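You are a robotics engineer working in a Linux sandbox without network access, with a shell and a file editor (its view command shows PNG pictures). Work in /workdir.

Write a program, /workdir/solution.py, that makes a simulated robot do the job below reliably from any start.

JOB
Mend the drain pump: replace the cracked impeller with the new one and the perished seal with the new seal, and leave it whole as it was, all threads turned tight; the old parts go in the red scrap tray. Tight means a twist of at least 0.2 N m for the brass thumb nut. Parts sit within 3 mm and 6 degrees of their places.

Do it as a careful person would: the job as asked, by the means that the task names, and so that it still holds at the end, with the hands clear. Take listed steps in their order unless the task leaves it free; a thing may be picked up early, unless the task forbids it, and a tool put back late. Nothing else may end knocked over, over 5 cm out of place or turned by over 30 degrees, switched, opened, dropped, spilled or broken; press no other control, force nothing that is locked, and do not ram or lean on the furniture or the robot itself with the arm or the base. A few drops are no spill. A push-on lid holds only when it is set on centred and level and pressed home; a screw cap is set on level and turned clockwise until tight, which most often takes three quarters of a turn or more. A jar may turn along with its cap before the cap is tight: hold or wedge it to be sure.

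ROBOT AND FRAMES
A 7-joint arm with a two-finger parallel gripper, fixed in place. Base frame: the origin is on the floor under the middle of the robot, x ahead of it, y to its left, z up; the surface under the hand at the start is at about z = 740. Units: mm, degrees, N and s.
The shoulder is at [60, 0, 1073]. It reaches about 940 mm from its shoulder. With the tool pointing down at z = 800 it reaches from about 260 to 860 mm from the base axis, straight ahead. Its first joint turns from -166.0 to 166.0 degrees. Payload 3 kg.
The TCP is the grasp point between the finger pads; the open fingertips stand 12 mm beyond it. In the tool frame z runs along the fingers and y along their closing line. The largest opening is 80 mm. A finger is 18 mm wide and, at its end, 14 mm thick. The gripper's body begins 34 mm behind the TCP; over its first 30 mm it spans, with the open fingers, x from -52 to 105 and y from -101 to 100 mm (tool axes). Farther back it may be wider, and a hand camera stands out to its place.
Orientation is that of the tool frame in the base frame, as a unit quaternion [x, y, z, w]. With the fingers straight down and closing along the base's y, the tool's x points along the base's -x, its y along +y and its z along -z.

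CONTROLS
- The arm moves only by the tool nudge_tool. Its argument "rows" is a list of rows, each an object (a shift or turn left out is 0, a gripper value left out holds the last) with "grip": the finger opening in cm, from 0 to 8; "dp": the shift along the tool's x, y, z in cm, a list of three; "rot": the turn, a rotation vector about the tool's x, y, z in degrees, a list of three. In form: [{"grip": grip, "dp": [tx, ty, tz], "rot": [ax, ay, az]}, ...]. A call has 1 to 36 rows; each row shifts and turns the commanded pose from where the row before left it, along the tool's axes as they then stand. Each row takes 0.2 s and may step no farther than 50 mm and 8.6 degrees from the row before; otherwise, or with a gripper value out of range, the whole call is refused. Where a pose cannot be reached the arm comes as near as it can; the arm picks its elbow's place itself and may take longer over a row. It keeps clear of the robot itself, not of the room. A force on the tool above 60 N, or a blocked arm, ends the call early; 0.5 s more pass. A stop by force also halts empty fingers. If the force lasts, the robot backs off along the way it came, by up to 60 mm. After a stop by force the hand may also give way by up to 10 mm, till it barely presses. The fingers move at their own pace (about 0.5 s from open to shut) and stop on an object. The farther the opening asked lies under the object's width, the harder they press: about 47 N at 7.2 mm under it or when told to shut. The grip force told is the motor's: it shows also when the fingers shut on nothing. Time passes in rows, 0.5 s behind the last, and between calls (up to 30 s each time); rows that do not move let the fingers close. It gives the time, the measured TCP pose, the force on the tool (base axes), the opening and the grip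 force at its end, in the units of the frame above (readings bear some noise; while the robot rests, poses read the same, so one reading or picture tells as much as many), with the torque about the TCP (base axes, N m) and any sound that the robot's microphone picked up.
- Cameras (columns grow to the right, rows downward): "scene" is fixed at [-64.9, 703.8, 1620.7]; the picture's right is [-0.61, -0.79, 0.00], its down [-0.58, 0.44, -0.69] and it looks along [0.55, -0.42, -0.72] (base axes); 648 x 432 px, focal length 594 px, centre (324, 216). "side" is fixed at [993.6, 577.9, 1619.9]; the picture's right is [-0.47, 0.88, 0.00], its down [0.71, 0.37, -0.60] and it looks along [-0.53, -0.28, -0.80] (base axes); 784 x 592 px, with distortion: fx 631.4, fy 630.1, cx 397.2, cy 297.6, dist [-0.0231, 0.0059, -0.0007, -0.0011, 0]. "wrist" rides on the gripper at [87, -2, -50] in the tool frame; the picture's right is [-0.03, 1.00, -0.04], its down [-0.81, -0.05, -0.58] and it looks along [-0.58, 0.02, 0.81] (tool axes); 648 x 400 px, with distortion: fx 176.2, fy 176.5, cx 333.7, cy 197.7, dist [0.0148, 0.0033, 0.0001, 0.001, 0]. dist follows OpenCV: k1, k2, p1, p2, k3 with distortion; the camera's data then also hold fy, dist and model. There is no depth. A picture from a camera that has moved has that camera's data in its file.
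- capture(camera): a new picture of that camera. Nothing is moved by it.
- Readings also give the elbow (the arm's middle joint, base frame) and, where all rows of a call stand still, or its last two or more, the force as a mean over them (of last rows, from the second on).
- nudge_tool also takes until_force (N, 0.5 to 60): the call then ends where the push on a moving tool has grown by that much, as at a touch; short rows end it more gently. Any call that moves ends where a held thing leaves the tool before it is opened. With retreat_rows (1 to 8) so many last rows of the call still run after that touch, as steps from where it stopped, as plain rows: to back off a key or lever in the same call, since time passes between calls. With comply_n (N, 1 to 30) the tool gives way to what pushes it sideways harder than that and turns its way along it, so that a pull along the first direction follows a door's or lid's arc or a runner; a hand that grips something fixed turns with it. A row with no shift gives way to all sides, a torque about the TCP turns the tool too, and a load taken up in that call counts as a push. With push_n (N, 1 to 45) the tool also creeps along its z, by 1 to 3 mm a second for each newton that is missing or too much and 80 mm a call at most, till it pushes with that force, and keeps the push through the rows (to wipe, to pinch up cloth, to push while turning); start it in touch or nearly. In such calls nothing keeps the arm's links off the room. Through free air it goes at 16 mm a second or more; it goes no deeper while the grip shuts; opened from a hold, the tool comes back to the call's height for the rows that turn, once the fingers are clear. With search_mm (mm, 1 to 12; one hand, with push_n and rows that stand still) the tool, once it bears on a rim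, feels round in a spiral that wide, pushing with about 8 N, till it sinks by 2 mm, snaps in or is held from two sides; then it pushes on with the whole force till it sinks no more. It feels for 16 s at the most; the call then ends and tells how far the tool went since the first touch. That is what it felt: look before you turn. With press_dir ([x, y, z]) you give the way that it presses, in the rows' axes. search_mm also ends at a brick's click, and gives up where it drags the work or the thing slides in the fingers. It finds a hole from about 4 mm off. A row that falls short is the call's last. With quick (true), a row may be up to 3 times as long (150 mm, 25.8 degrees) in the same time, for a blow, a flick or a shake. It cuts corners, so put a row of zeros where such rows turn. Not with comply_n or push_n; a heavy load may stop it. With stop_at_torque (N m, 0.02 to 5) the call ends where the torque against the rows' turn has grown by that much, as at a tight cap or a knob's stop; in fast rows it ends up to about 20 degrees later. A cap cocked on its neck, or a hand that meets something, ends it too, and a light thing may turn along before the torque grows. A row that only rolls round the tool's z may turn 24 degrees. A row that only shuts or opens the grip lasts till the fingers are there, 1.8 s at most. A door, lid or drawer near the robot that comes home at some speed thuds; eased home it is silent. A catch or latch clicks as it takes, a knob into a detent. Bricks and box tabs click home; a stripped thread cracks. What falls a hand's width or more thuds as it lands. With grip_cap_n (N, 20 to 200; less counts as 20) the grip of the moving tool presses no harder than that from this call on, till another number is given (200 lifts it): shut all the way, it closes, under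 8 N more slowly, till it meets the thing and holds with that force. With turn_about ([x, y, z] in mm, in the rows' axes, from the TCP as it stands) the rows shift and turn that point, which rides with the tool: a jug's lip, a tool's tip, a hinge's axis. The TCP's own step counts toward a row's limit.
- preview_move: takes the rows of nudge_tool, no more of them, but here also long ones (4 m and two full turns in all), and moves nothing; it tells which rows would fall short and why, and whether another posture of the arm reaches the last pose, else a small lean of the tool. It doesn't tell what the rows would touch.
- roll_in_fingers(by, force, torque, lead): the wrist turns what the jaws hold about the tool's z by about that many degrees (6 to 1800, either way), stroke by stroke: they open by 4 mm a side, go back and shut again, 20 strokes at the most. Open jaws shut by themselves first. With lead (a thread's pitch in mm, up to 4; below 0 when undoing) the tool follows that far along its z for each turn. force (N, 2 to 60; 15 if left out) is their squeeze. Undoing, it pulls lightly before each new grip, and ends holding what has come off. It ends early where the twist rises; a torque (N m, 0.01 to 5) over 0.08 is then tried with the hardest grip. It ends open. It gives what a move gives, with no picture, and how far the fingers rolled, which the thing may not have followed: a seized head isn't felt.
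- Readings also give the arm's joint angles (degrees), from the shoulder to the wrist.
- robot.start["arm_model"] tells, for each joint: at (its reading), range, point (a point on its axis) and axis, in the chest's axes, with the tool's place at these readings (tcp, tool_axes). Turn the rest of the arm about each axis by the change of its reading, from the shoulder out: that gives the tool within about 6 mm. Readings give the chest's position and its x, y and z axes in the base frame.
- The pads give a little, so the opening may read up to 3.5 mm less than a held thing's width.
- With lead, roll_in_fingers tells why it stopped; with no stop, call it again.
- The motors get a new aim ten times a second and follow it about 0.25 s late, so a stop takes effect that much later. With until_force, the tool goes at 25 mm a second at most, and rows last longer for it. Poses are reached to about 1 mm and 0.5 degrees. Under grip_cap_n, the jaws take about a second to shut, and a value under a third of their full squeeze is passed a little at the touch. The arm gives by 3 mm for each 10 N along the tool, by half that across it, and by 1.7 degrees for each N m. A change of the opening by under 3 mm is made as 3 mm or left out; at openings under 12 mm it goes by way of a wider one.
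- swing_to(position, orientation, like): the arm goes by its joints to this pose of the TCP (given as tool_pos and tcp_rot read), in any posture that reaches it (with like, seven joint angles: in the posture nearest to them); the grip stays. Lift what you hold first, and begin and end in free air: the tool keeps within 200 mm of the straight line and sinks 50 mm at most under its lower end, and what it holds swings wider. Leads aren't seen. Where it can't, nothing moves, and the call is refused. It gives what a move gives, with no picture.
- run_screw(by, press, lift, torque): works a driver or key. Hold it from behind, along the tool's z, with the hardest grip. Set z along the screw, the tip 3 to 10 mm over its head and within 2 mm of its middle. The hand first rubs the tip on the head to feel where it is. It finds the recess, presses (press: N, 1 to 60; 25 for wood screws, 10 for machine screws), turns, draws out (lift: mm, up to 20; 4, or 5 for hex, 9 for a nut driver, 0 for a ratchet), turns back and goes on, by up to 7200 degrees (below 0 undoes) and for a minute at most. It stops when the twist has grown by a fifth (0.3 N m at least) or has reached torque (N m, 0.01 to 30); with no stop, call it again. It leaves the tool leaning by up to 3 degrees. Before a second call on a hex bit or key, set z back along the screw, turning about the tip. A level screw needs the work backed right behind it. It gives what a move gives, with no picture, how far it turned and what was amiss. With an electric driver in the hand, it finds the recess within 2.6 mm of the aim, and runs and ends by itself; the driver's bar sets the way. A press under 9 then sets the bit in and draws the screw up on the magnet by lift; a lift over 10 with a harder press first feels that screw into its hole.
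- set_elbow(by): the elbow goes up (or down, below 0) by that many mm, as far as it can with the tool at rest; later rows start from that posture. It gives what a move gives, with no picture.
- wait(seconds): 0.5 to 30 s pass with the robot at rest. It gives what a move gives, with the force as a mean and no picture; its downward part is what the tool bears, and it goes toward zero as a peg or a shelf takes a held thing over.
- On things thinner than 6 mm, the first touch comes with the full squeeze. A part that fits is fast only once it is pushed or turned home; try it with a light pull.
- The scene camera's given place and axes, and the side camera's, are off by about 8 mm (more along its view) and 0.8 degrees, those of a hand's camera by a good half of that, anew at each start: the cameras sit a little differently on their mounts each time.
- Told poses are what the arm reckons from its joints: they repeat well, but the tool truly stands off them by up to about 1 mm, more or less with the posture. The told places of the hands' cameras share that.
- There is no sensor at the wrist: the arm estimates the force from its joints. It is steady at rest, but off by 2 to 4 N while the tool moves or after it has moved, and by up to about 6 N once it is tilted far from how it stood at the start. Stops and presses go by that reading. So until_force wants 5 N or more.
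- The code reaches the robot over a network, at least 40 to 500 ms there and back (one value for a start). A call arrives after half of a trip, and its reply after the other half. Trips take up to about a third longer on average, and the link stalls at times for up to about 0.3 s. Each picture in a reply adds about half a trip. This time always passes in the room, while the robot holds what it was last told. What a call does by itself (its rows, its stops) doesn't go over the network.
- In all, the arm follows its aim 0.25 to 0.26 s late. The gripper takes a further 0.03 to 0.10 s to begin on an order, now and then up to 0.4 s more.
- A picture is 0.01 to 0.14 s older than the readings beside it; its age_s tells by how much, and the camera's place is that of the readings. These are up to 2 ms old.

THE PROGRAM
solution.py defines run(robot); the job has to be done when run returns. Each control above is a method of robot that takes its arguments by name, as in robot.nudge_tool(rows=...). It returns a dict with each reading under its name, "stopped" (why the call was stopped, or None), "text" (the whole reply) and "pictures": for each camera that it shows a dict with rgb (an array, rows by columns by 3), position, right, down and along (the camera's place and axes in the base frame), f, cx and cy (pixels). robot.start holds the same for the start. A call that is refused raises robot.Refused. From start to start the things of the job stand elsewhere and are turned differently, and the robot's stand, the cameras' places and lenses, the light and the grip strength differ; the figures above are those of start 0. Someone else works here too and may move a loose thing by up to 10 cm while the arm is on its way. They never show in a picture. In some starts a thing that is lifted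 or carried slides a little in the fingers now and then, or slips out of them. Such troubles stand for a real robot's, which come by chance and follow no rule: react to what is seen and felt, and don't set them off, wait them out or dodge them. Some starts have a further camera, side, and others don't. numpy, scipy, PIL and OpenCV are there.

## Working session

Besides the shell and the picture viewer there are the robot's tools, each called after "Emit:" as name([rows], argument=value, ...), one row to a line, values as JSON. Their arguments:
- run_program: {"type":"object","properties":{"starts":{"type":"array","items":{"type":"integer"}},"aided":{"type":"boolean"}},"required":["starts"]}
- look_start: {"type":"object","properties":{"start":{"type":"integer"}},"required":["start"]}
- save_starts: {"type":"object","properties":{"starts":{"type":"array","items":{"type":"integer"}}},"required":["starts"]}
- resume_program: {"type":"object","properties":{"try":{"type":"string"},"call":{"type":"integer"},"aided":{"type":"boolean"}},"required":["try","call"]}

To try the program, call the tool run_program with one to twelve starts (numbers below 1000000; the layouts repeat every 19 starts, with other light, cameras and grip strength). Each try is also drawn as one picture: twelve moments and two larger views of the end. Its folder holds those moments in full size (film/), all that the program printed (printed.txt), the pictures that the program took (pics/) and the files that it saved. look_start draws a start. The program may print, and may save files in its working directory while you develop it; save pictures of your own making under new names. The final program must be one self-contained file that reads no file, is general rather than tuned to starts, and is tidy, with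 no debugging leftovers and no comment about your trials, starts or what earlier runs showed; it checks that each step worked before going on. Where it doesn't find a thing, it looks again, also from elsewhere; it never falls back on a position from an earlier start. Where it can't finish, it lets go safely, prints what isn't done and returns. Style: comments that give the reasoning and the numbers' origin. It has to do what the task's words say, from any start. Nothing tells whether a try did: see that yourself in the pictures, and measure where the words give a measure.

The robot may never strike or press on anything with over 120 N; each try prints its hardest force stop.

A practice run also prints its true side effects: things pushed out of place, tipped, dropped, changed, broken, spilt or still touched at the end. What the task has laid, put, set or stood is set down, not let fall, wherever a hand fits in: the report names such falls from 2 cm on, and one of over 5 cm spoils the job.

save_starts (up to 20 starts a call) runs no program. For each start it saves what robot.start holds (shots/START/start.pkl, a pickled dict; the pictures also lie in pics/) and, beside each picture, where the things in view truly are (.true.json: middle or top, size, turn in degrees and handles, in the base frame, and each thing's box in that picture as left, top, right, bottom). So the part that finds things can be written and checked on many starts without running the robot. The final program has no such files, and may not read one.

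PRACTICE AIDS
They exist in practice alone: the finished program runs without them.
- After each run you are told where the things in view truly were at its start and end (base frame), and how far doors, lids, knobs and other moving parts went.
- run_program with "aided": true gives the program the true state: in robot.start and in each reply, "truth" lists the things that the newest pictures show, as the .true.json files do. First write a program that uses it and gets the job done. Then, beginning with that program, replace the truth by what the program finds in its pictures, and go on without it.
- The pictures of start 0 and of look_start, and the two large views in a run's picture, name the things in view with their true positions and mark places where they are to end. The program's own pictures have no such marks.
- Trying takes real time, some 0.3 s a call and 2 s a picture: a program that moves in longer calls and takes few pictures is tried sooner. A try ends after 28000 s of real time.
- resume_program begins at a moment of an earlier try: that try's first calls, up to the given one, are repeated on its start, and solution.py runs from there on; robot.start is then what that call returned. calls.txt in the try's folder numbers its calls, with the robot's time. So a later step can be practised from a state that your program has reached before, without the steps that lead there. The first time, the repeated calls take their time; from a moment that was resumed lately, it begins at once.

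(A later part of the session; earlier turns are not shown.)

```bash
cd /workdir && cat src/30_fit.py src/35_parts.py
```

```text
# ---------------------------------------------------------------------------------------------
# Shapes, and fitting them to the edges in pictures
# ---------------------------------------------------------------------------------------------
# A pose is (x, y, z, yaw, tilt about x, tilt about y, size) of a shape's foot.

YAW, TILT, SIZE = 3, slice(4, 6), 6


def pose_of(place, yaw=0.0, size=1.0):
    return np.array([*place, yaw, 0.0, 0.0, size], float)


def axes_of(pose):
    return turn([*pose[TILT], 0]) @ turn(pose[YAW] * UP)


def is_tumbled(pose):
    return np.linalg.norm(pose[TILT]) > 70


def placed(points, pose):
    return pose[:3] + pose[SIZE] * np.asarray(points, float) @ axes_of(pose).T


def local(points, pose):
    return (points - pose[:3]) @ axes_of(pose) / pose[SIZE]


class Shape:
    """A thing made of upright drums (x, y, radius, foot, top) and blocks (x, y, half x, half y, foot, top).

    Rims (x, y, radius, z) are further circles on it, such as bores, and ribs (from, to) further
    straight edges. Screens are drums or blocks that hide what is behind them but give no edges.
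    The shape looks the same after a turn by `period`; 0 stands for a round one.
    """

    def __init__(self, drums=(), blocks=(), rims=(), screens=(), ribs=(), period=180):
        self.drums, self.blocks, self.rims, self.screens = list(drums), list(blocks), list(rims), list(screens)
        self.ribs, self.period = list(ribs), period

    def __add__(self, other):
        return Shape(self.drums + other.drums, self.blocks + other.blocks, self.rims + other.rims,
                     self.screens + other.screens)

    def shifted(self, x, z):
        return Shape([np.add(drum, (x, 0, 0, z, z)) for drum in self.drums],
                     [np.add(block, (x, 0, 0, 0, z, z)) for block in self.blocks],
                     [np.add(rim, (x, 0, 0, z)) for rim in self.rims])

    def edges(self, eye):
        """Points on all edges and on the drums' outlines from that eye, and the edges' directions."""
        points, ways, inward = [], [], []

        def circle(x, y, radius, z, into=0):
            angles = np.linspace(0, 2 * np.pi, 12 + int(1.5 * radius), endpoint=False)
            spokes = np.stack([np.cos(angles), np.sin(angles), 0 * angles], 1)
            points.append((x, y, z) + radius * spokes)
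            ways.append(np.cross(UP, spokes))
            inward.extend([into] * len(angles))

        def line(a, b, into=0):
            length = np.linalg.norm(b - a)
            count = int(min(length / 2.5, 48))
            points.append(a + (b - a) * ((np.arange(count) + 0.5) / max(count, 1))[:, None])
            ways.append(np.tile((b - a) / length, (count, 1)))
            inward.extend([into] * count)

        for rim in self.rims:
            circle(*rim)
        for rib in self.ribs:
            line(*rib)
        for x, y, radius, foot, top in self.drums:
            circle(x, y, radius, foot, 1)
            circle(x, y, radius, top, -1)
            spread = np.degrees(np.arccos(min(1.0, radius / max(apart(eye, (x, y)), 1e-6))))
            for side in (-1, 1):
                flank = at((x, y), 0) + radius * heading(angle_of(eye[:2] - (x, y)) + side * spread)
                line(flank + foot * UP, flank + top * UP)
        for x, y, hx, hy, foot, top in self.blocks:
            corners = [(x - hx, y - hy), (x + hx, y - hy), (x + hx, y + hy), (x - hx, y + hy)]
            for i in range(4):
                line(at(corners[i - 1], foot), at(corners[i], foot), 1)
                line(at(corners[i - 1], top), at(corners[i], top), -1)
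        points, ways = np.vstack(points), np.vstack(ways)
        # Where two solids run into each other flush, there is no edge.
        probes = points + 0.3 * np.outer(inward, UP)
        real = ~Shape.hides(self, probes, probes + 0.01)
        return points[real], ways[real]

    def hides(self, points, eye):
        """Whether the way from each point to the eye leads through the shape."""
        way = eye - points + 1e-9
        skin = 0.15                     # so that an edge isn't hidden by its own solid

        def slab(axis, low, high):
            ends = (np.array([[low + skin], [high - skin]]) - points[:, axis]) / way[:, axis]
            return ends.min(0), ends.max(0)

        def crossed(*spans):
            enter, leave = np.max([s[0] for s in spans], 0), np.min([s[1] for s in spans], 0)
            return (enter < leave) & (leave > 0) & (enter < 1)

        def through_drum(x, y, radius, foot, top):
            off = points[:, :2] - (x, y)
            a, b = (way[:, :2] ** 2).sum(1), (off * way[:, :2]).sum(1)
            root = np.sqrt(np.maximum(b * b - a * ((off ** 2).sum(1) - (radius - skin) ** 2), 0))
            return crossed(((-b - root) / a, (-b + root) / a), slab(2, foot, top))

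        def through_block(x, y, hx, hy, foot, top):
            return crossed(slab(0, x - hx, x + hx), slab(1, y - hy, y + hy), slab(2, foot, top))

        hidden = np.zeros(len(points), bool)
        for solid in self.drums + self.blocks + self.screens:
            hidden |= through_drum(*solid) if len(solid) == 5 else through_block(*solid)
        return hidden

    def outline(self, view, pose):
        """The edge points that the view shows (shape's frame), their pixels and their normals there."""
        eye = local(view.pose()[0], pose)
        points, ways = self.edges(eye)
        pixels = view.project(placed(points, pose))
        run = view.project(placed(points + 0.1 * ways, pose)) - pixels
        normals = run[:, ::-1] * (1, -1) / (np.linalg.norm(run, axis=1, keepdims=True) + 1e-12)
        seen = ~self.hides(points, eye) & (sample(view.clear, pixels[:, None])[:, 0] > 0.99)
        return points[seen], pixels[seen], normals[seen]

    def strength(self, view, pixels, normals):
        return view.edge_strength(pixels, normals)

    def line_width(self, pixels):
        """How many pixels wide the lines of this outline show."""
        return 2.0

    def likeness(self, views, pose):
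        """From 0 to about 0.7: how much better the outline lies on edges than it would a little aside."""
        gains = []
        for view in views:
            _, pixels, normals = self.outline(view, pose)
            if len(pixels):
                steps = self.line_width(pixels) * np.array([-0.35, 0, 0.35, -3.5, -2.5, -1.5, 1.5, 2.5, 3.5])
                strength = self.strength(view, pixels[:, None] + steps[:, None] * normals[:, None], normals)
                gains += list(strength[:, :3].max(1) - strength[:, 3:].mean(1))
        return float(np.sum(gains) / max(len(gains), 30))

    def slide(self, view, pixels, normals, reach):
        """The shift of the whole outline, up to `reach` pixels, that lays it best on edges."""
        steps = np.arange(-reach, reach + 0.1, 1.0 if reach < 13 else 1.5)
        shifts = np.stack(np.meshgrid(steps, steps), -1).reshape(-1, 2)
        few = slice(None, None, 1 + len(pixels) // 250)
        return shifts[self.strength(view, pixels[few, None] + shifts, normals[few]).mean(0).argmax()]

    def match(self, view, pose, reach, slide):
        """For each outline point, the clearest near edge along its normal: (points, pixels, normals, weights)."""
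        points, pixels, normals = self.outline(view, pose)
        if len(points) < 12:
            return None
        if slide:
            pixels = pixels + self.slide(view, pixels, normals, slide)
        steps = np.arange(-1.5 * reach - 1, 1.5 * reach + 1.1, 0.25)
        strength = self.strength(view, pixels[:, None] + steps[:, None] * normals[:, None], normals)
        strength = ndimage.gaussian_filter1d(strength, 2.0, axis=1, mode="nearest")
        peaks = np.zeros_like(strength)
        middle = strength[:, 1:-1]
        peaks[:, 1:-1] = middle * ((middle >= strength[:, :-2]) & (middle > strength[:, 2:]))
        best = (peaks * np.exp(-0.5 * (steps / reach) ** 2)).argmax(1)
        return points, pixels + steps[best, None] * normals, normals, peaks[np.arange(len(best)), best]

    def fit(self, views, pose, doubt, slide=0, calibrate=False):
        """The pose that lays the shape on the views' edges.

        `doubt` tells how far each number of the given pose may be off (0: it is known).
        With `calibrate` the camera's mount is fitted along with it.
        """
        mount = views[0].mount
        # The task's figures for a hand camera: a good half of 8 mm and 0.8 degrees.
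        doubt = np.r_[doubt, np.array([4.0] * 3 + [0.45] * 3) * calibrate]
        prior, state, free = np.r_[pose, np.zeros(6)], np.r_[pose, mount], np.flatnonzero(doubt)
        for round_, reach in enumerate((3, 3, 3, 2, 2, 1.5, 1, 1)):
            matches = [(view, self.match(view, state[:7], reach, slide if round_ < 2 else 0)) for view in views]
            matches = [(view, *match) for view, match in matches if match]
            if not matches:
                break

            def misfit(s):
                return np.concatenate([((view.project(placed(points, s[:7]), s[7:]) - pixels) * normals).sum(1)
                                       for view, points, pixels, normals, _ in matches])

            clarity = np.concatenate([match[4] for match in matches])
            for step in range(3):
                error = misfit(state)
                slopes = np.stack([(misfit(state + 1e-3 * doubt * (np.arange(13) == i)) - error) / 1e-3
                                   for i in free], 1)
                spread = 0.4 * reach + (slide if round_ < 2 and step == 0 else 0)
                weights = clarity ** 2 / (1 + (error / spread) ** 2) * (np.abs(slopes).max(1) < 1e4)
                normal = slopes.T @ (slopes * weights[:, None]) + np.eye(len(free))
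                pull = slopes.T @ (weights * error) + (state - prior)[free] / doubt[free]
                state[free] -= np.linalg.solve(normal, pull) * doubt[free]
            mount[:] = state[7:]
        return state[:7]

    def evidence(self, view, pixels):
        """The edges in a plan of pixels as complex numbers: their clarity, at twice their normal's angle."""
        (du_y, dv_y), (du_x, dv_x) = (np.moveaxis(g, -1, 0)[..., None] for g in np.gradient(pixels, axis=(0, 1)))
        sx, sy = sample(view.slope_x, pixels), sample(view.slope_y, pixels)
        normals = sx * du_x + sy * dv_x + 1j * (sx * du_y + sy * dv_y)
        slope = sample(view.slope, pixels)
        clarity = slope ** 2 / (slope ** 2 + (0.015 + 2 * view.grain) ** 2)
        return clarity * (normals ** 2).sum(2) / ((np.abs(normals) ** 2).sum(2) + 1e-12)

    def expected(self, ways):
        """What `evidence` gives on clear edges that run these ways."""
        return -(ways[:, 0] + 1j * ways[:, 1]) ** 2

    def search(self, views, plan, z, size, count):
        """The likeliest poses of the shape, standing upright at that height anywhere on the plan.

        Each level of its upper edges is compared with the views as redrawn from above at that
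        level's height, where only what truly lies at that height agrees between them.
        """
        eye = np.array([1.0, 1.0, 1e4])
        points, ways = self.edges(eye)
        feet = [drum[3] for drum in self.drums] + [block[4] for block in self.blocks]
        tops = [drum[4] for drum in self.drums] + [block[5] for block in self.blocks]
        upper = (ways[:, 2] == 0) & ~self.hides(points, eye) & ~np.isin(points[:, 2], np.setdiff1d(feet, tops))
        points, ways = points[upper], ways[upper]
        levels = np.round(points[:, 2] / 5)
        fields = {}
        for level in np.unique(levels):
            total, seen = 0, 0
            for view in views:
                pixels = view.project(plan.points(z + size * points[levels == level, 2].mean())).astype(np.float32)
                clear = sample(view.clear, pixels)
                total, seen = total + clear * self.evidence(view, pixels), seen + clear
            field = total / (seen + 0.5)
            fields[level] = np.pad(blur(field.real, 0.8) + 1j * blur(field.imag, 0.8), int(130 / plan.step))
        (rows, columns), pad = plan.shape, int(130 / plan.step)
        yaw_step = np.degrees(1.5 * plan.step / np.hypot(points[:, 0], points[:, 1]).mean())
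        best, best_yaw = np.full(plan.shape, -np.inf), np.zeros(plan.shape)
        for yaw in np.arange(0, self.period or 1, yaw_step):
            cells = pad + np.round(placed(points, pose_of((0, 0, 0), yaw, size)) / plan.step).astype(int)
            score = np.zeros(plan.shape, np.float32)
            wanted = self.expected(ways @ turn(yaw * UP).T).conj().astype(np.complex64)
            for (x, y, _), level, weight in zip(cells, levels, wanted):
                score += (fields[level][y:y + rows, x:x + columns] * weight).real
            best_yaw[score > best] = yaw
            best = np.maximum(best, score)
        peaks = np.argwhere((best == ndimage.maximum_filter(best, int(24 / plan.step))) & (best > 0))
        peaks = sorted(map(tuple, peaks), key=lambda cell: -best[cell])[:count]
        return [pose_of(plan.points(z)[cell], best_yaw[cell], size) for cell in peaks]


class Ring(Shape):
    """A ring of square section, told by its four rims. Only its outlines count."""

    def hides(self, points, eye):
        rims = np.array(self.rims)
        outer = np.hypot(points[:, 0], points[:, 1]) > rims[:, 2].mean()
        upper = points[:, 2] > rims[:, 3].mean()
        near = (points[:, :2] * (eye - points)[:, :2]).sum(1) > 0
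        return (outer == upper) == near


class BlueRing(Shape):
    """A blue ring, told by its middle line: from afar its edges run into each other."""

    def ridge(self, view, width):
        """From 0 to 1: how much bluer each pixel is than what lies beside a band of that width."""
        cold = view.tones[..., 2] - view.tones[..., 1]
        # Levelling both the blue and the rest keeps shading and backgrounds from pulling the ridge aside.
        bluest = ndimage.maximum_filter(blur(cold, 1.0), 5 + 4 * int(width))
        blue = np.clip((cold - bluest + 0.45) / 0.3, 0, 1) * np.clip((bluest + 0.35) / 0.3, 0, 1)
        return np.maximum(blur(blue, 0.5 * width) - 0.7 * blur(blue, 1.5 * width + 1), 0)

    def line_width(self, pixels):
        return max(0.09 * np.ptp(pixels, axis=0).max(), 2.0)    # the wall is 9 % of the diameter

    def strength(self, view, pixels, normals):
        return sample(self.ridge(view, self.line_width(pixels[:, pixels.shape[1] // 2])), pixels)

    def evidence(self, view, pixels):
        cold = sample(view.tones[..., 2] - view.tones[..., 1], pixels)
        return np.minimum(cv2.morphologyEx(cold, cv2.MORPH_TOPHAT, disc(4)), 0.6) + 0j      # narrow blue bands

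    def expected(self, ways):
        return np.ones(len(ways), complex)


class Brass(Shape):
    """Many things have round edges, so a nut must also be yellower than what lies round it."""

    def yellowness(self, view, pixels):
        """About 1.1 for brass and 0.5 at most for tables. The copper coils and the tray are too red to count."""
        _, red, blue = np.moveaxis(sample(view.tones, pixels), -1, 0)
        return -blue - 2 * np.maximum(red - 0.45, 0)

    def evidence(self, view, pixels):
        spots = cv2.morphologyEx(self.yellowness(view, pixels), cv2.MORPH_TOPHAT, disc(12))
        return super().evidence(view, pixels) * np.minimum(cv2.dilate(spots, disc(2)), 0.5)

    def likeness(self, views, pose):
        circles = placed(circle_round(14 * UP, (8, 27)), pose).reshape(2, -1, 3)        # on it, and round it
        contrasts = [np.subtract(*np.median(self.yellowness(view, view.project(circles)), 1))
                     for view in views if sample(view.clear, view.project(circles))[0].mean() > 0.5]
        return super().likeness(views, pose) * np.clip(np.median(contrasts or [0]) / 0.3, 0, 1)


# The pump's make, measured from pictures, at size 1. All its parts scale together.
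STUD = 55.0             # from the pump's axis to either stud
BASE = 12.0             # the base plate's top; heights are above the pump's foot
SHOULDER_TOP = 80.0     # the seal lies here, round a low lip
COVER_SEAT = 87.0
NUT_SEAT = 93.0
STUD_TOP = 110.0
SPOUT_TOP = 127.6
IMPELLER_SEAT = 70.3
SHAFT_TOP = 88.0
SEAL_HEIGHT = 7.0
MOTOR = (104.0, 68.0)   # its length, with the coils, and its width
THREAD = 7.0            # a nut rises by this much, 1 mm a turn, before it is free

NUT = Brass(drums=[(0, 0, 13.6, 5, 16.8), (0, 0, 7.9, 0.2, 5)], rims=[(0, 0, 3.1, 16.8), (0, 0, 3.1, 0.2)], period=0)
COVER = Shape(drums=[(0, 0, 33, 0.6, 5.8), (0, 0, 15.8, 5.8, 40), (0, 0, 16.3, 34.6, 37.8)],
              blocks=[(0, 0, 68, 12, 0.6, 5.8)],
              rims=[(0, 0, 11.5, 40), (-STUD, 0, 3.6, 5.8), (STUD, 0, 3.6, 5.8)])
POST = Shape(drums=[(0, 0, 6.7, SHOULDER_TOP, COVER_SEAT), (0, 0, 2.9, COVER_SEAT, 109.2)])
BODY = Shape(drums=[(0, 0, 32, 69.5, SHOULDER_TOP)], screens=[(0, 0, 35, 30, BASE, 48)],
             blocks=[(0, 0, 90, 65, 2, BASE), (0, 0, 65, 10.1, 70.3, SHOULDER_TOP)])
BODY = BODY + POST.shifted(-STUD, 0) + POST.shifted(STUD, 0)
PUMP = BODY + COVER.shifted(0, COVER_SEAT) + NUT.shifted(-STUD, NUT_SEAT) + NUT.shifted(STUD, NUT_SEAT)
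IMPELLER = Shape(drums=[(0, 0, 7.05, 1.5, 32.5)], rims=[(0, 0, 21, 0.6), (0, 0, 3.1, 0.5)],
                 screens=[(0, 0, 20.5, 0.5, 1.0)], period=60,
                 ribs=[(at(8 * heading(vane), z), at(21 * heading(vane), z))
                       for vane in range(0, 360, 60) for z in (1.4, 9.2)])
SEAL = Ring(rims=[(0, 0, radius, z) for radius in (24.6, 28.9) for z in (1.6, 7.0)], period=0)
BLUE_SEAL = BlueRing(rims=[(0, 0, 26.7, 4.3)], period=0)

# For parts that may tumble when they fall: where on their axis they are then held,
# and for each way that they come to rest, their tilt and how high that point then lies.
TUMBLES = {NUT: (11, {90: 13.8, 180: 6}), IMPELLER: (29, {118: 8.5}), COVER: (34, {117: 17})}


class Part:
    """A part of the pump: how it looks, how it is held, and where it lay when last seen.

    The jaws close on `width`, `side` from the part's axis, with their tips `depth` under its top.
    """

    def __init__(self, name, shape, size, radius, height, width, depth, seat, stud=0.0, side=0.0):
        self.name, self.shape, self.seat, self.stud = name, shape, seat, stud
        self.radius, self.height, self.width, self.side = radius * size, height * size, width * size, side * size
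        self.depth, self.grip = depth, self.height - depth + TIP        # grip: the TCP's height over its foot
        self.ring = shape in (SEAL, BLUE_SEAL)
        self.soft = self.ring and not side          # held across, a seal gives way without any force to feel
        if self.soft:
            self.shut, self.open = self.width - 4, self.width + 9       # that holds it and leaves it nearly round
        elif self.ring:
            self.shut, self.open = 1.0, 10.3        # the inner finger just fits between the wall and the shaft
        else:
            self.shut, self.open = 0.0, self.width + 14
        self.least = {NUT: 0.26, COVER: 0.24}.get(shape, 0.165)         # about 60 % of its usual likeness
        self.mark = 0.0         # how much higher than by the make its top is felt when it is seated
        self.pose = None        # None while it is on the pump or in the hand
        self.yaw = None         # the hand's yaw when it set the part down
        self.in_hand = None     # its foot in tool axes, and its yaw less the tool's

    def grip_place(self, pose, yaw):
        """Where the TCP holds the part that lies at that pose. The pads bear 8 mm beyond the TCP."""
        if is_tumbled(pose):
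            return placed(TUMBLES[self.shape][0] * UP, pose) + 7 * UP
        pads = self.side * heading(yaw + 90) + (self.grip - 8) * UP
        return pose[:3] + turn([*pose[TILT], 0]) @ pads + 8 * UP

    def tumbled_poses(self, upright):
        """The ways that it could lie tumbled where it was thought to stand."""
        held, rests = TUMBLES.get(self.shape, (0, {}))
        for tilt, height in rests.items():
            for way in range(0, 360, 30 if tilt < 180 else 360):
                pose = pose_of(0 * UP, way, upright[SIZE])
                pose[TILT] = tilt * heading(way)[:2]
                pose[:3] = upright[:3] - at(placed(12 * UP, pose), placed(held * UP, pose)[2] - height * pose[SIZE])
                yield pose
```

```bash
cd /workdir && cat src/50_map.py
```

```text
# ---------------------------------------------------------------------------------------------
# The table: where it is bare, and how tall the things on it are
# ---------------------------------------------------------------------------------------------

TALL = 300.0            # a big bottle
TRAY_RIM, TRAY_FLOOR, BOARD_TOP, RAIL_TOP = 26.0, 4.0, 6.0, 12.0

Patch = namedtuple("Patch", "middle length width yaw filled")


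def plan_tones(views, plan, z):
    """The tones of a level plane, as the median of the views that show each cell; zero where none does."""
    layers = []
    for view in views:
        pixels = view.project(plan.points(z))
        layers.append(np.ma.masked_array(sample(view.tones, pixels),
                                         np.dstack([sample(view.clear, pixels) < 0.99] * 3)))
    return np.ma.median(np.ma.stack(layers), 0).filled(0).astype(np.float32)


def table_pixels(view, seeds):
    """1 where the view shows bare table: smooth, of the table's hue, and joined to the seed points."""
    pixels = view.project(seeds)[:, None]
    pixels = pixels[sample(view.clear, pixels)[:, 0] > 0.99]
    bare = np.zeros(view.clear.shape, np.uint8)
    if len(pixels) < 10:
        return bare
    hue = blur(view.tones, 1.5)[..., 1:]
    # Shadows have soft borders and things have sharp ones, so only the slope's fine part counts.
    sharp = np.sqrt(sum(((blur(slope, 1.0) - blur(slope, 4.0)) ** 2).sum(2) for slope in (view.slope_x, view.slope_y)))
    smooth = (sharp < 0.005 + 2.4 * np.median(sample(sharp, pixels))) & (view.clear > 0)
    usual = np.median(sample(hue, pixels)[:, 0], 0)
    for _ in range(3):                  # the hue drifts with the light: follow it outwards
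        like = smooth & (np.linalg.norm(hue - usual, axis=2) < 0.055)
        like = cv2.morphologyEx(cv2.medianBlur(like.astype(np.uint8), 3), cv2.MORPH_OPEN, disc(3))
        count, labels = cv2.connectedComponents(like)
        hits = np.bincount(labels[tuple(np.round(pixels[:, 0, ::-1]).astype(int).T)], minlength=count)
        bare = like * (hits[labels] >= 4).astype(np.uint8)
        weight = cv2.blur(bare.astype(np.float32), (201, 201))[..., None]
        usual = (cv2.blur(hue * bare[..., None], (201, 201)) + 1e-3 * usual) / (weight + 1e-3)
    return cv2.dilate(bare, disc(2))    # give back what the edges' width took


def patches(plan, mask):
    """Each patch of a mask as the rectangle round it: (middle, length, width, yaw of its length, share filled)."""
    found = []
    for contour in cv2.findContours(mask.astype(np.uint8), cv2.RETR_EXTERNAL, cv2.CHAIN_APPROX_SIMPLE)[0]:
        middle, (a, b), angle = cv2.minAreaRect(contour)
        found.append(Patch(plan.corner + plan.step * np.array(middle), plan.step * max(a, b), plan.step * min(a, b),
                           angle + (90 if a < b else 0), cv2.contourArea(contour) / max(a * b, 1)))
    return found


def inside(patch, x, y, margin):
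    cos, sin, _ = heading(patch.yaw)
    x, y = x - patch.middle[0], y - patch.middle[1]
    return (abs(x * cos + y * sin) < patch.length / 2 + margin) & (abs(y * cos - x * sin) < patch.width / 2 + margin)


def find_tray(views, plan, table, share=0.8):
    """The red rectangle of about 170 x 120 mm, or None. That share of its length, width and area must show."""
    tones = plan_tones(views, plan, table + TRAY_RIM - 6)
    # The tray's redness is about 0.75, or 0.55 under a sheen; tables and wood have 0.33 at most, orange has less blue.
    for limit in (0.58, 0.45):
        red = (tones[..., 1] > limit) & (tones[..., 2] > -0.45 - 0.8 * tones[..., 1])
        red = ndimage.binary_opening(ndimage.binary_fill_holes(ndimage.binary_closing(red)), disc(3))
        trays = [p for p in patches(plan, red)
                 if 170 * share < p.length < 215 and 120 * share < p.width < 160 and p.filled > share]
        if trays:
            return max(trays, key=lambda p: p.filled * p.length * p.width)
    return None


def find_board(views, seal, table):
    """The wooden board of about 200 x 130 mm under the new seal, or None."""
    plan = Plan([seal], 220, 3)
    hue = blur(plan_tones(views, plan, table + BOARD_TOP), 1.0)[..., 1:]
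    wood = np.linalg.norm(hue - np.median(plan.read(hue, circle_round(seal, (38, 44))), 0), axis=2) < 0.085
    wood = cv2.morphologyEx((wood | (plan.distance(seal) < 38)).astype(np.uint8), cv2.MORPH_OPEN, disc(2))
    return next((p for p in patches(plan, wood)
                 if 160 < p.length < 240 and 100 < p.width < 165 and inside(p, *seal[:2], 0)), None)


class Bench:
    """A plan of the table. Pictures from above tell heights poorly, so whatever isn't known counts as tall."""

    # The hand in tool axes: the underside of the fingers' carriage and of the camera, and the back up to the wrist.
    HAND = np.array([(x, y, -34) for x in np.linspace(-52, 112, 13) for y in np.linspace(-101, 101, 17)
                     if abs(y) < 52 or -40 < x < 35] + [(-52, y, -z) for y in (-50, 0, 50) for z in range(70, 260, 30)])

    def __init__(self, views, places, table, pump_shape, pump):
        self.plan, self.table = Plan(places, 340, 5), table
        seeds = np.vstack([circle_round(at(place, table), (140, 200)) for place in places])
        points = self.plan.points(table)
        bare, seen = 0, 0
        for view in views:
            pixels = view.project(points)
            hidden = pump_shape.hides(local(points.reshape(-1, 3), pump), local(view.pose()[0], pump))
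            hidden = ndimage.binary_dilation(hidden.reshape(self.plan.shape), iterations=2)
            shown = (sample(view.clear, pixels) > 0.99) & ~hidden
            bare, seen = bare + shown * (sample(table_pixels(view, seeds), pixels) > 0), seen + shown
        # A thing hides its foot from all views and the table behind it from some, and may fool one by its colour.
        self.bare = (bare > 0) & (bare > 0.3 * seen)
        wide = cv2.morphologyEx(self.bare.astype(np.uint8), cv2.MORPH_OPEN, disc(5))
        top = np.zeros(self.plan.shape, np.uint8)
        if wide.any():
            cv2.fillConvexPoly(top, cv2.convexHull(np.argwhere(wide)[:, ::-1]), 1)
        self.top = cv2.erode(top, disc(2)) > 0
        self.heights = np.where(self.top & ~self.bare, TALL, 0.0)

    def name(self, cells, rim, height):
        """Gives a known thing's cells their height; `rim` are the cells that it may have hidden too."""
        self.heights[rim & (self.heights == TALL)] = 0
        self.heights[cells] = np.maximum(self.heights[cells], height)

    def drop_specks(self):
        """Slivers under 15 mm wide are shadows and seams, not things."""
        tall = self.heights == TALL
        self.heights[tall & ~ndimage.binary_opening(tall, np.ones((3, 3)))] = 0

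    def room(self, height, parts=()):
        """For each cell, the distance to the nearest thing that stands higher than that over the table."""
        taken = self.heights > height
        for part in parts:
            if part.pose[2] + part.height - self.table > height:
                taken = taken | (self.plan.distance(part.pose) < part.radius)
        if not taken.any():
            return np.full(self.plan.shape, 1e3)
        return self.plan.step * (ndimage.distance_transform_edt(~taken) - ndimage.distance_transform_edt(taken))

    def clearances(self, place, yaws, nod=0.0):
        """The gap beside the hand at each of these yaws, with its fingers leaning ahead by `nod`."""
        points = np.array([place + self.HAND @ tool_axes(place, yaw, nod * heading(yaw)).T for yaw in yaws])
        heights = np.unique(self.heights)
        passed = heights[np.clip(np.searchsorted(heights, points[..., 2] - self.table - 2) - 1, 0, None)]
        gaps = np.zeros(passed.shape)
        for height in np.unique(passed):
            gaps[passed == height] = self.plan.read(self.room(height), points[passed == height])
        return gaps.min(1)
```

```bash
cd /workdir && cat src/60_hand.py
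```

```text
# ---------------------------------------------------------------------------------------------
# Finding, fetching and carrying
# ---------------------------------------------------------------------------------------------

HIGH = TALL + 50        # TCP heights over the table at which a held part clears everything,
LOW = 175.0             # and at which it clears the pump
TWIST = (-95, 193)      # yaws, from the bearing, that leave the last joint some 20 degrees to spare
# How far the numbers of a pose may be off: for a thing first found, known to stand there, or fallen on the pump.
FOUND = np.array([6, 6, 5, 8, 0, 0, 0.0])
STANDING = np.array([4, 4, 0, 4, 0, 0, 0.0])
FALLEN = np.array([5, 5, 6, 6, 8, 8, 0.0])


class Worker:
    def __init__(self, robot):
        self.robot, self.arm = robot, Arm(robot)
        self.mount = np.zeros(6)
        self.table = TABLE_GUESS
        self.pump, self.pump_shape = None, PUMP
        self.bench = self.tray = self.board = self.held = None
        self.parts, self.unsure = [], []

    # --- moving

    def move(self, make_rows, free=True):
        """Runs a move to its end. The robot also stops for a seal that merely sags, so it then looks and goes on."""
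        for _ in range(4):
            stop = self.arm.send(make_rows(), free)
            if not stop:
                return
            if "left the tool" in stop:
                self.check_hold()
            elif "fell short" in stop:
                self.arm.raise_elbow()
            else:
                break
        raise Blocked(f"the arm stopped: {stop}")

    def path(self, place, count):
        """Points on the way to a place, on an arc round the shoulder so as to stay within reach."""
        ends = [(apart(p, SHOULDER), bearing(p), p[2]) for p in (self.arm.aim, place)]
        return np.array([at(SHOULDER, z) + reach * heading(way) for reach, way, z in np.linspace(*ends, count + 1)])

    def rows_gliding(self, place, yaw, lean=0 * UP, step=40.0):
        arm = self.arm
        length = np.linalg.norm(np.diff(self.path(place, 10), axis=0), axis=1).max() * 10
        count, rows = int(np.ceil(max(length / step, 1))), []
        # A roll on the spot is three times as fast. It is done where a part that slips can't fall on the pump.
        roll = np.sign(arm.yaw - yaw) * max(abs(yaw - arm.yaw) - 8 * count + 1, 0)
        roll *= abs(roll) > 16 and not (arm.lean.any() or lean_of(tool_axes(place, yaw, lean)).any())
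        roll_last = roll and self.held and apart(place, self.pump) > apart(arm.aim, self.pump)
        if roll and not roll_last:
            rows += arm.rows_rolling(roll)
        start, end = np.r_[arm.yaw, arm.lean], np.r_[yaw + (roll if roll_last else 0), lean]
        count = max(count, int(np.ceil(np.linalg.norm(end - start) / 8)))
        for point, angles in zip(self.path(place, count)[1:], np.linspace(start, end, count + 1)[1:]):
            rows += arm.rows_to(point, tool_axes(point, angles[0], angles[1:]), 48)
        return rows + (arm.rows_rolling(roll) if roll_last else [])

    def glide(self, place, yaw=None, lean=0 * UP, step=40.0):
        yaw = self.arm.yaw if yaw is None else yaw
        self.move(lambda: self.rows_gliding(place, yaw, lean, step))

    def rise(self, by, step=40.0):
        self.glide(self.arm.aim + by * UP, step=step)

    def ease_arm(self):
        arm, way = self.arm, bearing(self.arm.aim)
        if arm.wound_up:
            # By the arm's model the upper arm stands upright with the TCP here, which is above everything.
            place = at(SHOULDER, 1128) + 560 * heading(way)
            self.glide(at(arm.aim, place[2]))
            self.glide(place, way)
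            with suppress(self.robot.Refused):      # wound up, the arm still gets nearly everywhere
                arm.unwind()
        arm.raise_elbow()

    def travel(self, place, yaw, lean=0 * UP):
        """Up, across and down. It stays low, where a part that slips falls least, unless something tall is near."""
        arm, bench = self.arm, self.bench
        if not self.held:
            self.ease_arm()
        yaws = np.linspace(arm.yaw, yaw, 2 + int(abs(yaw - arm.yaw) / 15))
        near_tall = not bench or any(bench.clearances(at(point, self.table + LOW), yaws).min() < 22
                                     for point in self.path(place, 12))
        z = max(self.table + (HIGH if near_tall else LOW), place[2], arm.aim[2])
        tight = bench and bench.clearances(place, [yaw])[0] < 5

        def rows():
            rows, pause = [], [{}] * (1 + near_tall)    # the arm lags, and would cut the corners
            if apart(place, arm.aim) > 8 or abs(yaw - arm.yaw) > 10:
                if z > arm.aim[2] + 3:
                    rows += self.rows_gliding(at(arm.aim, z), arm.yaw) + pause
                rows += self.rows_gliding(at(place, z), yaw, lean) + pause
            return rows + self.rows_gliding(at(place, arm.aim[2]) if tight else place, yaw, lean)

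        self.move(rows)
        if tight and self.feel_down(place[2]):
            raise Blocked("something is in the hand's way")

    def settle(self, place, axes, allowed=0.25):
        """The arm ends a move some 0.5 mm off and drops smaller shifts: go off and back until it reads right."""
        arm = self.arm
        self.move(lambda: arm.rows_to(place, axes, 12))
        for more in (0, 0, 0.05, 0.05, 0.15, 0.25, 0.35):
            if apart(arm.tcp, place) <= allowed + more:
                return
            self.move(lambda: arm.rows_to(place + (1.5, 1.5, 0)) + arm.rows_to(place, axes) + [{}])

    def feel_down(self, z, expected=None, force=6.0):
        """Lowers the tool to z and tells whether it touched on the way. A touch above `expected` is tried twice."""
        arm = self.arm
        for _ in range(5):
            before = arm.tcp[2]
            stop = arm.send(arm.rows_to_height(z, 2.5), free=False, until_force=force)
            if not stop:
                return False
            if "left the tool" in stop:
                self.check_hold()
            elif arm.tcp[2] < (z if expected is None else expected) + 1.5 or arm.tcp[2] > before - 1:
                break
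        return True

    def best_yaw(self, place, along=None, spare=0, period=180, part=None):
        """The yaw, free or `along` a line, with most room to turn by `spare`, or for the fingers round a lying part.

        Among good ones it takes the nearest, or the one with which the part was set down.
        """
        arm, bench = self.arm, self.bench
        first, last = bearing(place) + np.add(TWIST, np.multiply((1, -1), max(spare, 25 * arm.wound_up)))
        yaws = np.arange(first, last, 5) if along is None else np.arange(first + (along - first) % period, last, period)
        liked = arm.yaw if self.held else (arm.yaw - bearing(arm.aim) + 20) / 2 + bearing(place)
        gaps = np.min([bench.clearances(place, yaws + share * spare) for share in (-1, -0.5, 0, 0.5, 1)], 0)
        gaps = np.minimum(gaps, 30)
        if part:
            liked = liked if part.yaw is None else part.yaw
            fingers = [[place + (part.open / 2 + 7) * heading(yaw + side) for side in (-90, 90)] for yaw in yaws]
            room = bench.room(max(place[2] - TIP - self.table, 1), self.lying(part))
            gaps += 2 * np.clip(bench.plan.read(room, fingers).min(1), 0, 16)
        return yaws[np.argmax(gaps - 0.05 * abs(yaws - liked))]

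    # --- looking

    def look(self):
        arm = self.arm
        return View(self.robot.capture(camera="wrist")["pictures"]["wrist"], arm.tcp, arm.axes, arm.opening, self.mount)

    def look_from_above(self, place):
        """Leaning back by 28 degrees points the camera nearly straight down; the place shows just above the fingers."""
        way, reach = bearing(place), np.interp(apart(place, SHOULDER), (380, 560, 900), (470, 645, 770))
        self.travel(at(SHOULDER, self.table + HIGH) + reach * heading(way), way, -28 * heading(way))
        if self.arm.opening < 78:
            self.arm.jaws(80)
        return self.look()

    def on_pump(self, x, z):
        return placed((x, 0, z), self.pump)

    def seat_of(self, part):
        return pose_of(self.on_pump(part.stud, part.seat), self.pump[YAW], self.pump[SIZE])

    def lying(self, but=None):
        return [part for part in self.parts if part.pose is not None and part is not but]

    def find_pump(self, views):
        """The pump's likeliest pose in views from above, or None."""
        size = 0.97 if self.pump is None else self.pump[SIZE]
        doubt = (10, 10, 8, 5, 0, 0, 0.04) if self.pump is None else STANDING * 2
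        poses = self.pump_shape.search(views, Plan([view.tcp for view in views], 330, 4), self.table, size, 4)
        poses = [self.pump_shape.fit(views, pose, doubt, slide=8) for pose in poses]
        scores = [self.pump_shape.likeness(views, pose) for pose in poses]
        # The pump scores about 0.4; the board or the tray, taken for its base, about 0.2.
        return poses[np.argmax(scores)] if max(scores, default=0) > 0.27 else None

    def follow_pump(self):
        """Looks at the pump from close by, as it stands free and work on it shifts it a little."""
        for _ in range(3):
            view = self.look()
            pose = self.pump_shape.fit([view], self.pump, STANDING, slide=6)
            if self.pump_shape.likeness([view], pose) > 0.22:
                self.pump = pose
                return view
            back, yaw = local(self.arm.aim, self.pump), self.arm.yaw
            self.glide(at(self.arm.aim, self.table + HIGH))
            pose = self.find_pump([self.look()])
            if pose is not None:
                pose[YAW] = self.pump[YAW] + wrap(pose[YAW] - self.pump[YAW], 180)
                self.pump = pose
                self.travel(placed(back, pose), yaw)
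        raise Failed("the pump can't be made out")

    def find_part(self, part, views, plan, z, ruled_out=()):
        """The part's likeliest pose at about that height, or None."""
        best, on_pump = None, z > self.table + 50
        best_score = part.least * (0.4 if part.shape is NUT else 1)     # anything of brass is worth a closer look
        others = [self.seat_of(other) if other.pose is None else other.pose for other in self.parts
                  if other is not part and (other.pose is not None or other.shape is NUT)]
        for pose in part.shape.search(views, plan, z, self.pump[SIZE], 8):
            pose = part.shape.fit(views, pose, FALLEN if on_pump else FOUND, slide=2)
            if apart(pose, SHOULDER) > 920 or any(np.linalg.norm((pose - p)[:3]) < 15 for p in [*others, *ruled_out]):
                continue
            score = part.shape.likeness(views, pose)
            if self.bench:              # labels, lids and floor tiles have round marks too
                unfit = (self.bench.heights == TALL) | ~self.bench.top
                score -= 0.2 * self.bench.plan.read(unfit, circle_round(pose[:3], [part.radius + 15])).mean()
                if part.pose is not None:       # one not seen before is itself on the map, as an unknown thing
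                    score -= self.bench.plan.read(unfit, circle_round(pose[:3], [part.radius / 2])).mean()
            if score > best_score and (on_pump or apart(pose, self.pump) > 45):
                best, best_score = pose, score
        return best

    def pump_patch(self, length=180, width=130):
        return Patch(self.pump[:2], length * self.pump[SIZE], width * self.pump[SIZE], self.pump[YAW], 1)

    def is_on_base(self, pose):
        return pose[2] < self.table + 50 and inside(self.pump_patch(), *pose[:2], 10)

    def stands(self):
        """The flat things on the table, each with the heights of its floor and of its top."""
        stands = (self.tray, TRAY_FLOOR, TRAY_RIM), (self.board, BOARD_TOP, RAIL_TOP), (self.pump_patch(), BASE, BASE)
        return [stand for stand in stands if stand[0]]

    def map_bench(self, views):
        places = [self.pump, self.tray.middle] + [part.pose for part in self.lying()]
        bench = self.bench = Bench(views, places, self.table, self.pump_shape, self.pump)
        x, y, size = bench.plan.x, bench.plan.y, self.pump[SIZE]
        for patch, _, top in self.stands():
            bench.name(inside(patch, x, y, 3), inside(patch, x, y, 22), top)
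        # The pump from above: motor and coils, the outlet (on either side), the housing, and the ears.
        near = bench.plan.distance(self.pump) < 120
        for length, width, top in ((*MOTOR, 50), (24, 124, 72), (66, 66, SPOUT_TOP), (142, 32, SPOUT_TOP)):
            bench.name(inside(self.pump_patch(length, width), x, y, 3), near, top * size)
        for part in self.lying():
            near = bench.plan.distance(part.pose) < part.radius + 18
            bench.name(near, near, 0)
        bench.drop_specks()

    def bare_room(self, but=None):
        """For each cell of the bench, how far it is to anything but bare table."""
        bare = self.bench.plan.step * ndimage.distance_transform_edt(self.bench.bare & self.bench.top)
        return np.minimum(bare, self.bench.room(1, self.lying(but)))

    def find_stray(self, part, views):
        """The place with the most edges on what was bare table, for a part that doesn't lie as it should."""
        points = self.bench.plan.points(self.table)
        edges = sum(sample(blur(np.maximum(view.slope - 3 * view.grain, 0) * view.clear, 5),
                           view.project(points + 12 * UP)) for view in views)
        edges *= (self.bare_room(part) > 30) & (self.bench.room(LOW) > 80) & (self.bench.plan.distance(part.pose) < 200)
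        return pose_of(points[np.unravel_index(edges.argmax(), edges.shape)], 0, self.pump[SIZE])

    def guesses(self, part):
        """Where a part may lie: as last known, then wherever views from more and more sides show something like it."""
        last, views, tried = part.pose, [], []
        if not self.is_on_base(last):
            yield last
        for side, spread, margin in ((90, 90, 200), (0, 150, 300), (90, 280, 500)):
            views += [self.look_from_above(last[:3] + way * spread * heading(bearing(last) + side)) for way in (1, -1)]
            levels = [(Plan([last], margin, 2), self.table + 4)] * 2
            if apart(last, self.pump) < 100:
                levels += [(Plan([self.pump], 70, 2), self.on_pump(0, part.seat + up)[2]) for up in (4, 18)]
            for plan, z in levels:
                pose = self.find_part(part, views, plan, z, tried)
                if pose is not None:
                    pose[YAW] = last[YAW] + wrap(pose[YAW] - last[YAW], part.shape.period or 360)
                    tried.append(pose)
                    yield pose
            if part.shape in TUMBLES:
                yield self.find_stray(part, views)

    def spot(self, part, pose, views):
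        """The part's pose by views from close by, if it lies about there; else None."""
        middle = placed(12 * UP, pose)
        upright, doubt = pose_of(middle - 12 * pose[SIZE] * UP, pose[YAW], pose[SIZE]), FALLEN
        if pose[2] < self.table + 50:
            doubt = STANDING + (0, 0, 2 * part.ring, 0, 0, 0, 0)        # a seal may lie across a rail;
            if not part.ring:                                           # else the floor is known better than seen
                floors = [floor for patch, floor, _ in self.stands() if inside(patch, *middle[:2], 0)]
                upright[2] = self.table + max(floors, default=0)
        fits = [part.shape.fit(views, upright, doubt, slide=10)]
        # The pump's top is full of round edges: only a nut, which has its colour too, is told there in any pose.
        among_rings = doubt is FALLEN and part.shape is IMPELLER
        if part.shape.likeness(views, fits[0]) < 1.5 * part.least and not among_rings:
            doubt = (6, 6, doubt[2], 8, 12, 12, 0)
            fits += [part.shape.fit(views, tumbled, doubt, slide=14) for tumbled in part.tumbled_poses(upright)]
        scores = [part.shape.likeness(views, fit) - 0.03 * is_tumbled(fit) for fit in fits]
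        least = part.least + 0.08 * among_rings - 0.06 * (len(views) > 1)       # later views only have to agree
        return fits[np.argmax(scores)] if max(scores) > least else None

    def seek(self, part):
        """Finds a loose part, and leaves the open hand over it, turned for the grip."""
        arm = self.arm
        for pose in self.guesses(part):
            views = []
            while pose is not None:
                grip, line = part.grip_place(pose, arm.yaw), self.grip_line(part, pose)
                ready = apart(grip, arm.aim) < 12 + part.side and (line is None or abs(wrap(line - arm.yaw, 180)) < 8)
                if len(views) > 2 or (ready and len(views) > is_tumbled(pose)):
                    part.pose = pose
                    return
                over, yaw = at(pose if part.side else grip, grip[2] + 38), self.best_yaw(grip, line, part=part)
                if self.is_on_base(pose):       # over the pump's top, looking in under its ears
                    over[2] = self.table + STUD_TOP + 25
                    yaw = bearing(over) + np.clip(wrap(angle_of(self.pump - pose) - bearing(over) - 45) + 45, *TWIST)
                try:
                    self.travel(over, yaw)
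                except Blocked:
                    break
                arm.jaws(max(part.open, 50))
                views.append(self.look())
                pose = self.spot(part, pose, views)
        raise Failed(f"the {part.name} can't be found or reached")

    # --- holding

    def jaws_on(self, part):
        return max(part.width - 4.5, part.shut + 1) < self.arm.opening < part.width + (2 if part.ring else 4)

    def take_hold(self, part, pose):
        """Shuts the fingers on the part standing at that pose; tells whether they met it."""
        arm = self.arm
        arm.jaws(part.shut)
        if not part.soft and not self.jaws_on(part):
            return False
        foot = (pose[:3] - arm.tcp) @ arm.axes
        foot[1] = -part.side            # the jaws centre what they close on
        self.held, part.pose, part.in_hand = part, None, (foot, pose[YAW] - arm.yaw)
        return True

    def held_pose(self):
        foot, yaw = self.held.in_hand
        pose = pose_of(self.arm.tcp + self.arm.axes @ foot, self.arm.yaw + yaw, self.pump[SIZE])
        pose[TILT] = np.cross(self.arm.lean, UP)[:2]
        return pose

    def see_held(self, view):
        """The held part's pose in that view, and how well it shows."""
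        shape = self.held.shape
        pose = shape.fit([view], self.held_pose(), (2, 2, 3, 3, 3, 3, 0), slide=8)
        return pose, shape.likeness([view], pose)

    def check_hold(self):
        """A part that has slipped out is taken to have fallen straight down."""
        part = self.held
        if part and (self.see_held(self.look())[1] < 0.14 if part.soft else self.arm.opening < part.shut + 1):
            pose, seat = self.held_pose(), self.seat_of(part)
            place = seat[:3] + 6 * UP if apart(pose, seat) < 15 else at(pose, self.table)
            part.pose, self.held = pose_of(place, pose[YAW], pose[SIZE]), None
            raise Lost(f"the {part.name} slipped from the fingers")

    def let_go(self):
        self.arm.jaws(self.held.open)
        self.held = None

    def grip_line(self, part, pose):
        """The line that the camera must look along for a grip on the part at that pose, if any."""
        if part.shape is COVER and not is_tumbled(pose):                        # both ears in view
            return pose[YAW] + 90
        if pose[2] > self.table + 50:                                           # fingers beside studs and spout
            return self.pump[YAW]
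        if is_tumbled(pose) and axes_of(pose)[2, 2] > -0.9:                     # across its axis
            return angle_of(pose[TILT]) + 90
        if part.ring and self.board and inside(self.board, *pose[:2], 0):       # fingers beside the rails
            return self.board.yaw
        return None

    def pick_up(self, part):
        """Takes the part that was just spotted under the hand, unless a finger comes down on it or the jaws miss it."""
        arm, pose = self.arm, part.pose
        grip = part.grip_place(pose, arm.yaw)
        above = at(grip, max(arm.aim[2] - 10, grip[2] + 25))
        arm.jaws(part.open)
        self.settle(above, tool_axes(above, arm.yaw), 0.5)
        if self.feel_down(grip[2], expected=grip[2] + 3):
            if arm.tcp[2] > grip[2] + 0.5 * part.depth:
                return
            self.rise(1.2)
        if self.take_hold(part, pose):
            self.rise(25, step=6)
            self.check_hold()
        else:
            arm.jaws(part.open)

    def draw_out(self, part):
        """Draws a part off the pump's base. Only a hand that slides in under the ears, leaning, gets at it there."""
        arm, pose = self.arm, part.pose
        pads = pose[:3] + TIP * UP if part.ring else part.grip_place(pose, 0) - 7 * UP
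        wide = 2 * part.radius + 8

        def room(yaw):
            way, across = heading(yaw), heading(yaw + 90)
            tips = np.array([pads - 9 * way + side * (wide / 2 + out) * across for side in (-1, 1) for out in (0, 14)])
            gap = min(self.bench.clearances(pads + out * way + 5 * UP, [yaw], -45)[0] for out in (5, 45, 85))
            return (min(gap, 10) - 10 * inside(self.pump_patch(*MOTOR), tips[:, 0], tips[:, 1], 0).sum()
                    + 8 * way @ heading(angle_of(pose - self.pump)) - 15 * (abs(yaw - (part.yaw or 1e3)) < 20))

        yaw = part.yaw = max(bearing(pads) + np.arange(*TWIST, 8), key=room)
        grip, out = pads + 5 * (heading(yaw) + UP), 80 * heading(yaw)
        arm.jaws(wide)
        self.travel(at(grip + out, self.table + LOW), yaw, -45 * heading(yaw))
        if not self.feel_down(grip[2]):
            arm.send(arm.rows_to(grip, step=4), free=False, until_force=7)
            if apart(arm.tcp, grip) < 15:       # stopped sooner, the jaws would close on the pump
                arm.jaws(part.radius * part.ring)
                if part.ring or arm.opening > 5:
                    part.pose, part.yaw = pose_of(at(pose[:3] + out, self.table), pose[YAW], pose[SIZE]), None
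            arm.send(arm.rows_to_height(grip[2] + 2) + arm.rows_to(arm.aim + out, step=5), free=False, until_force=9)
            self.feel_down(max(grip[2] - BASE, self.table + 17))
            arm.jaws(wide)
            self.glide(at(grip + out, grip[2] + 5), lean=arm.lean, step=10)
        self.glide(at(arm.aim, self.table + LOW), lean=arm.lean)

    def set_down(self, place, yaw):
        """Stands the held part on the surface at that place, by touch."""
        part = self.held
        grip = place - tool_axes(place, yaw) @ part.in_hand[0]
        self.travel(grip + 45 * UP, yaw)
        self.check_hold()
        self.glide(grip + 18 * UP, yaw, step=12)
        if not self.feel_down(grip[2] - 10, expected=grip[2] + 1):
            raise Failed(f"there is nothing to stand the {part.name} on")
        part.pose = pose_of(at(self.held_pose(), place[2]), self.held_pose()[YAW], self.pump[SIZE])
        part.yaw = yaw
        self.let_go()
        self.rise(38, step=15)

    def free_place(self, part, to_lean=False):
        """Bare table near the hand, with room for the part, the hand and the forearm, or even to lean in."""
        bench, plan = self.bench, self.bench.plan
        reach, bare, beside, tall = plan.distance(SHOULDER), self.bare_room(), bench.room(45), bench.room(LOW)

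        def short(room, wanted):
            return np.maximum(wanted - room, 0)

        def farther(room, by):
            spokes = (plan.points(0)[..., :2] - SHOULDER) / np.maximum(reach, 1)[..., None]
            return plan.read(room, plan.points(0)[..., :2] + by * spokes)

        # The hand's body begins 45 mm over the table and sweeps a circle of 125 mm. The forearm lies behind it.
        needed = (short(bare, max(part.radius + 14, 52)) + short(beside, 130)
                  + short(reach, 380) + short(590 if to_lean else 760, reach))
        if to_lean:     # the camera comes down 110 mm nearer the robot, then the hand leans out as far beyond
            needed += (short(farther(bare, -100), 50) + short(farther(bare, 60), 90)
                       + short(farther(bench.room(100), 140), 130))
        wished = 4 * short(beside, 155) + 8 * short(tall, 200) + 3 * short(farther(tall, -230), 130)
        cost = 30 * needed + wished + plan.distance(self.arm.aim) + plan.distance(self.pump)
        return plan.points(self.table)[np.unravel_index(cost.argmin(), cost.shape)]

    def park(self):
        place = self.free_place(self.held)
        self.set_down(place, self.best_yaw(place + self.held.grip * UP))

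    def stand_up(self, top):
        """Turns the held part, whose top points that way, towards upright; it falls the rest by itself.

        With the fingers on the table, the camera's side can lean down by 22 degrees and the other side by 48.
        A nut on its head needs more than that to tip onto its side, so it is let go 10 mm higher.
        """
        arm, part, on_head = self.arm, self.held, top[2] < -0.9
        first, last = (-48, 22) if top @ heading(arm.yaw) > 0.3 else (22, -57 if on_head else -48)
        place = self.free_place(part, to_lean=True)
        yaw, low = bearing(place), self.table + 17      # the fingertips' corners reach 15 mm from the TCP
        self.travel(at(place, low + 30), yaw)
        self.feel_down(self.table + TIP, expected=low + 6)
        self.let_go()
        part.pose = pose_of(place, 0, self.pump[SIZE])
        for angle, z, opening in ((first, low, part.shut), (last, low + 10 * on_head, part.open)):
            self.glide(at(arm.aim, low + 42), lean=arm.lean)
            lean = angle * heading(yaw)
            self.glide(at(place - 7 * tool_axes(place, yaw, lean)[:, 2], low + 42), yaw, lean)
            self.feel_down(z)
            arm.jaws(opening)
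        self.glide(at(arm.aim, low + 55), lean=arm.lean)
        self.glide(arm.aim)
```

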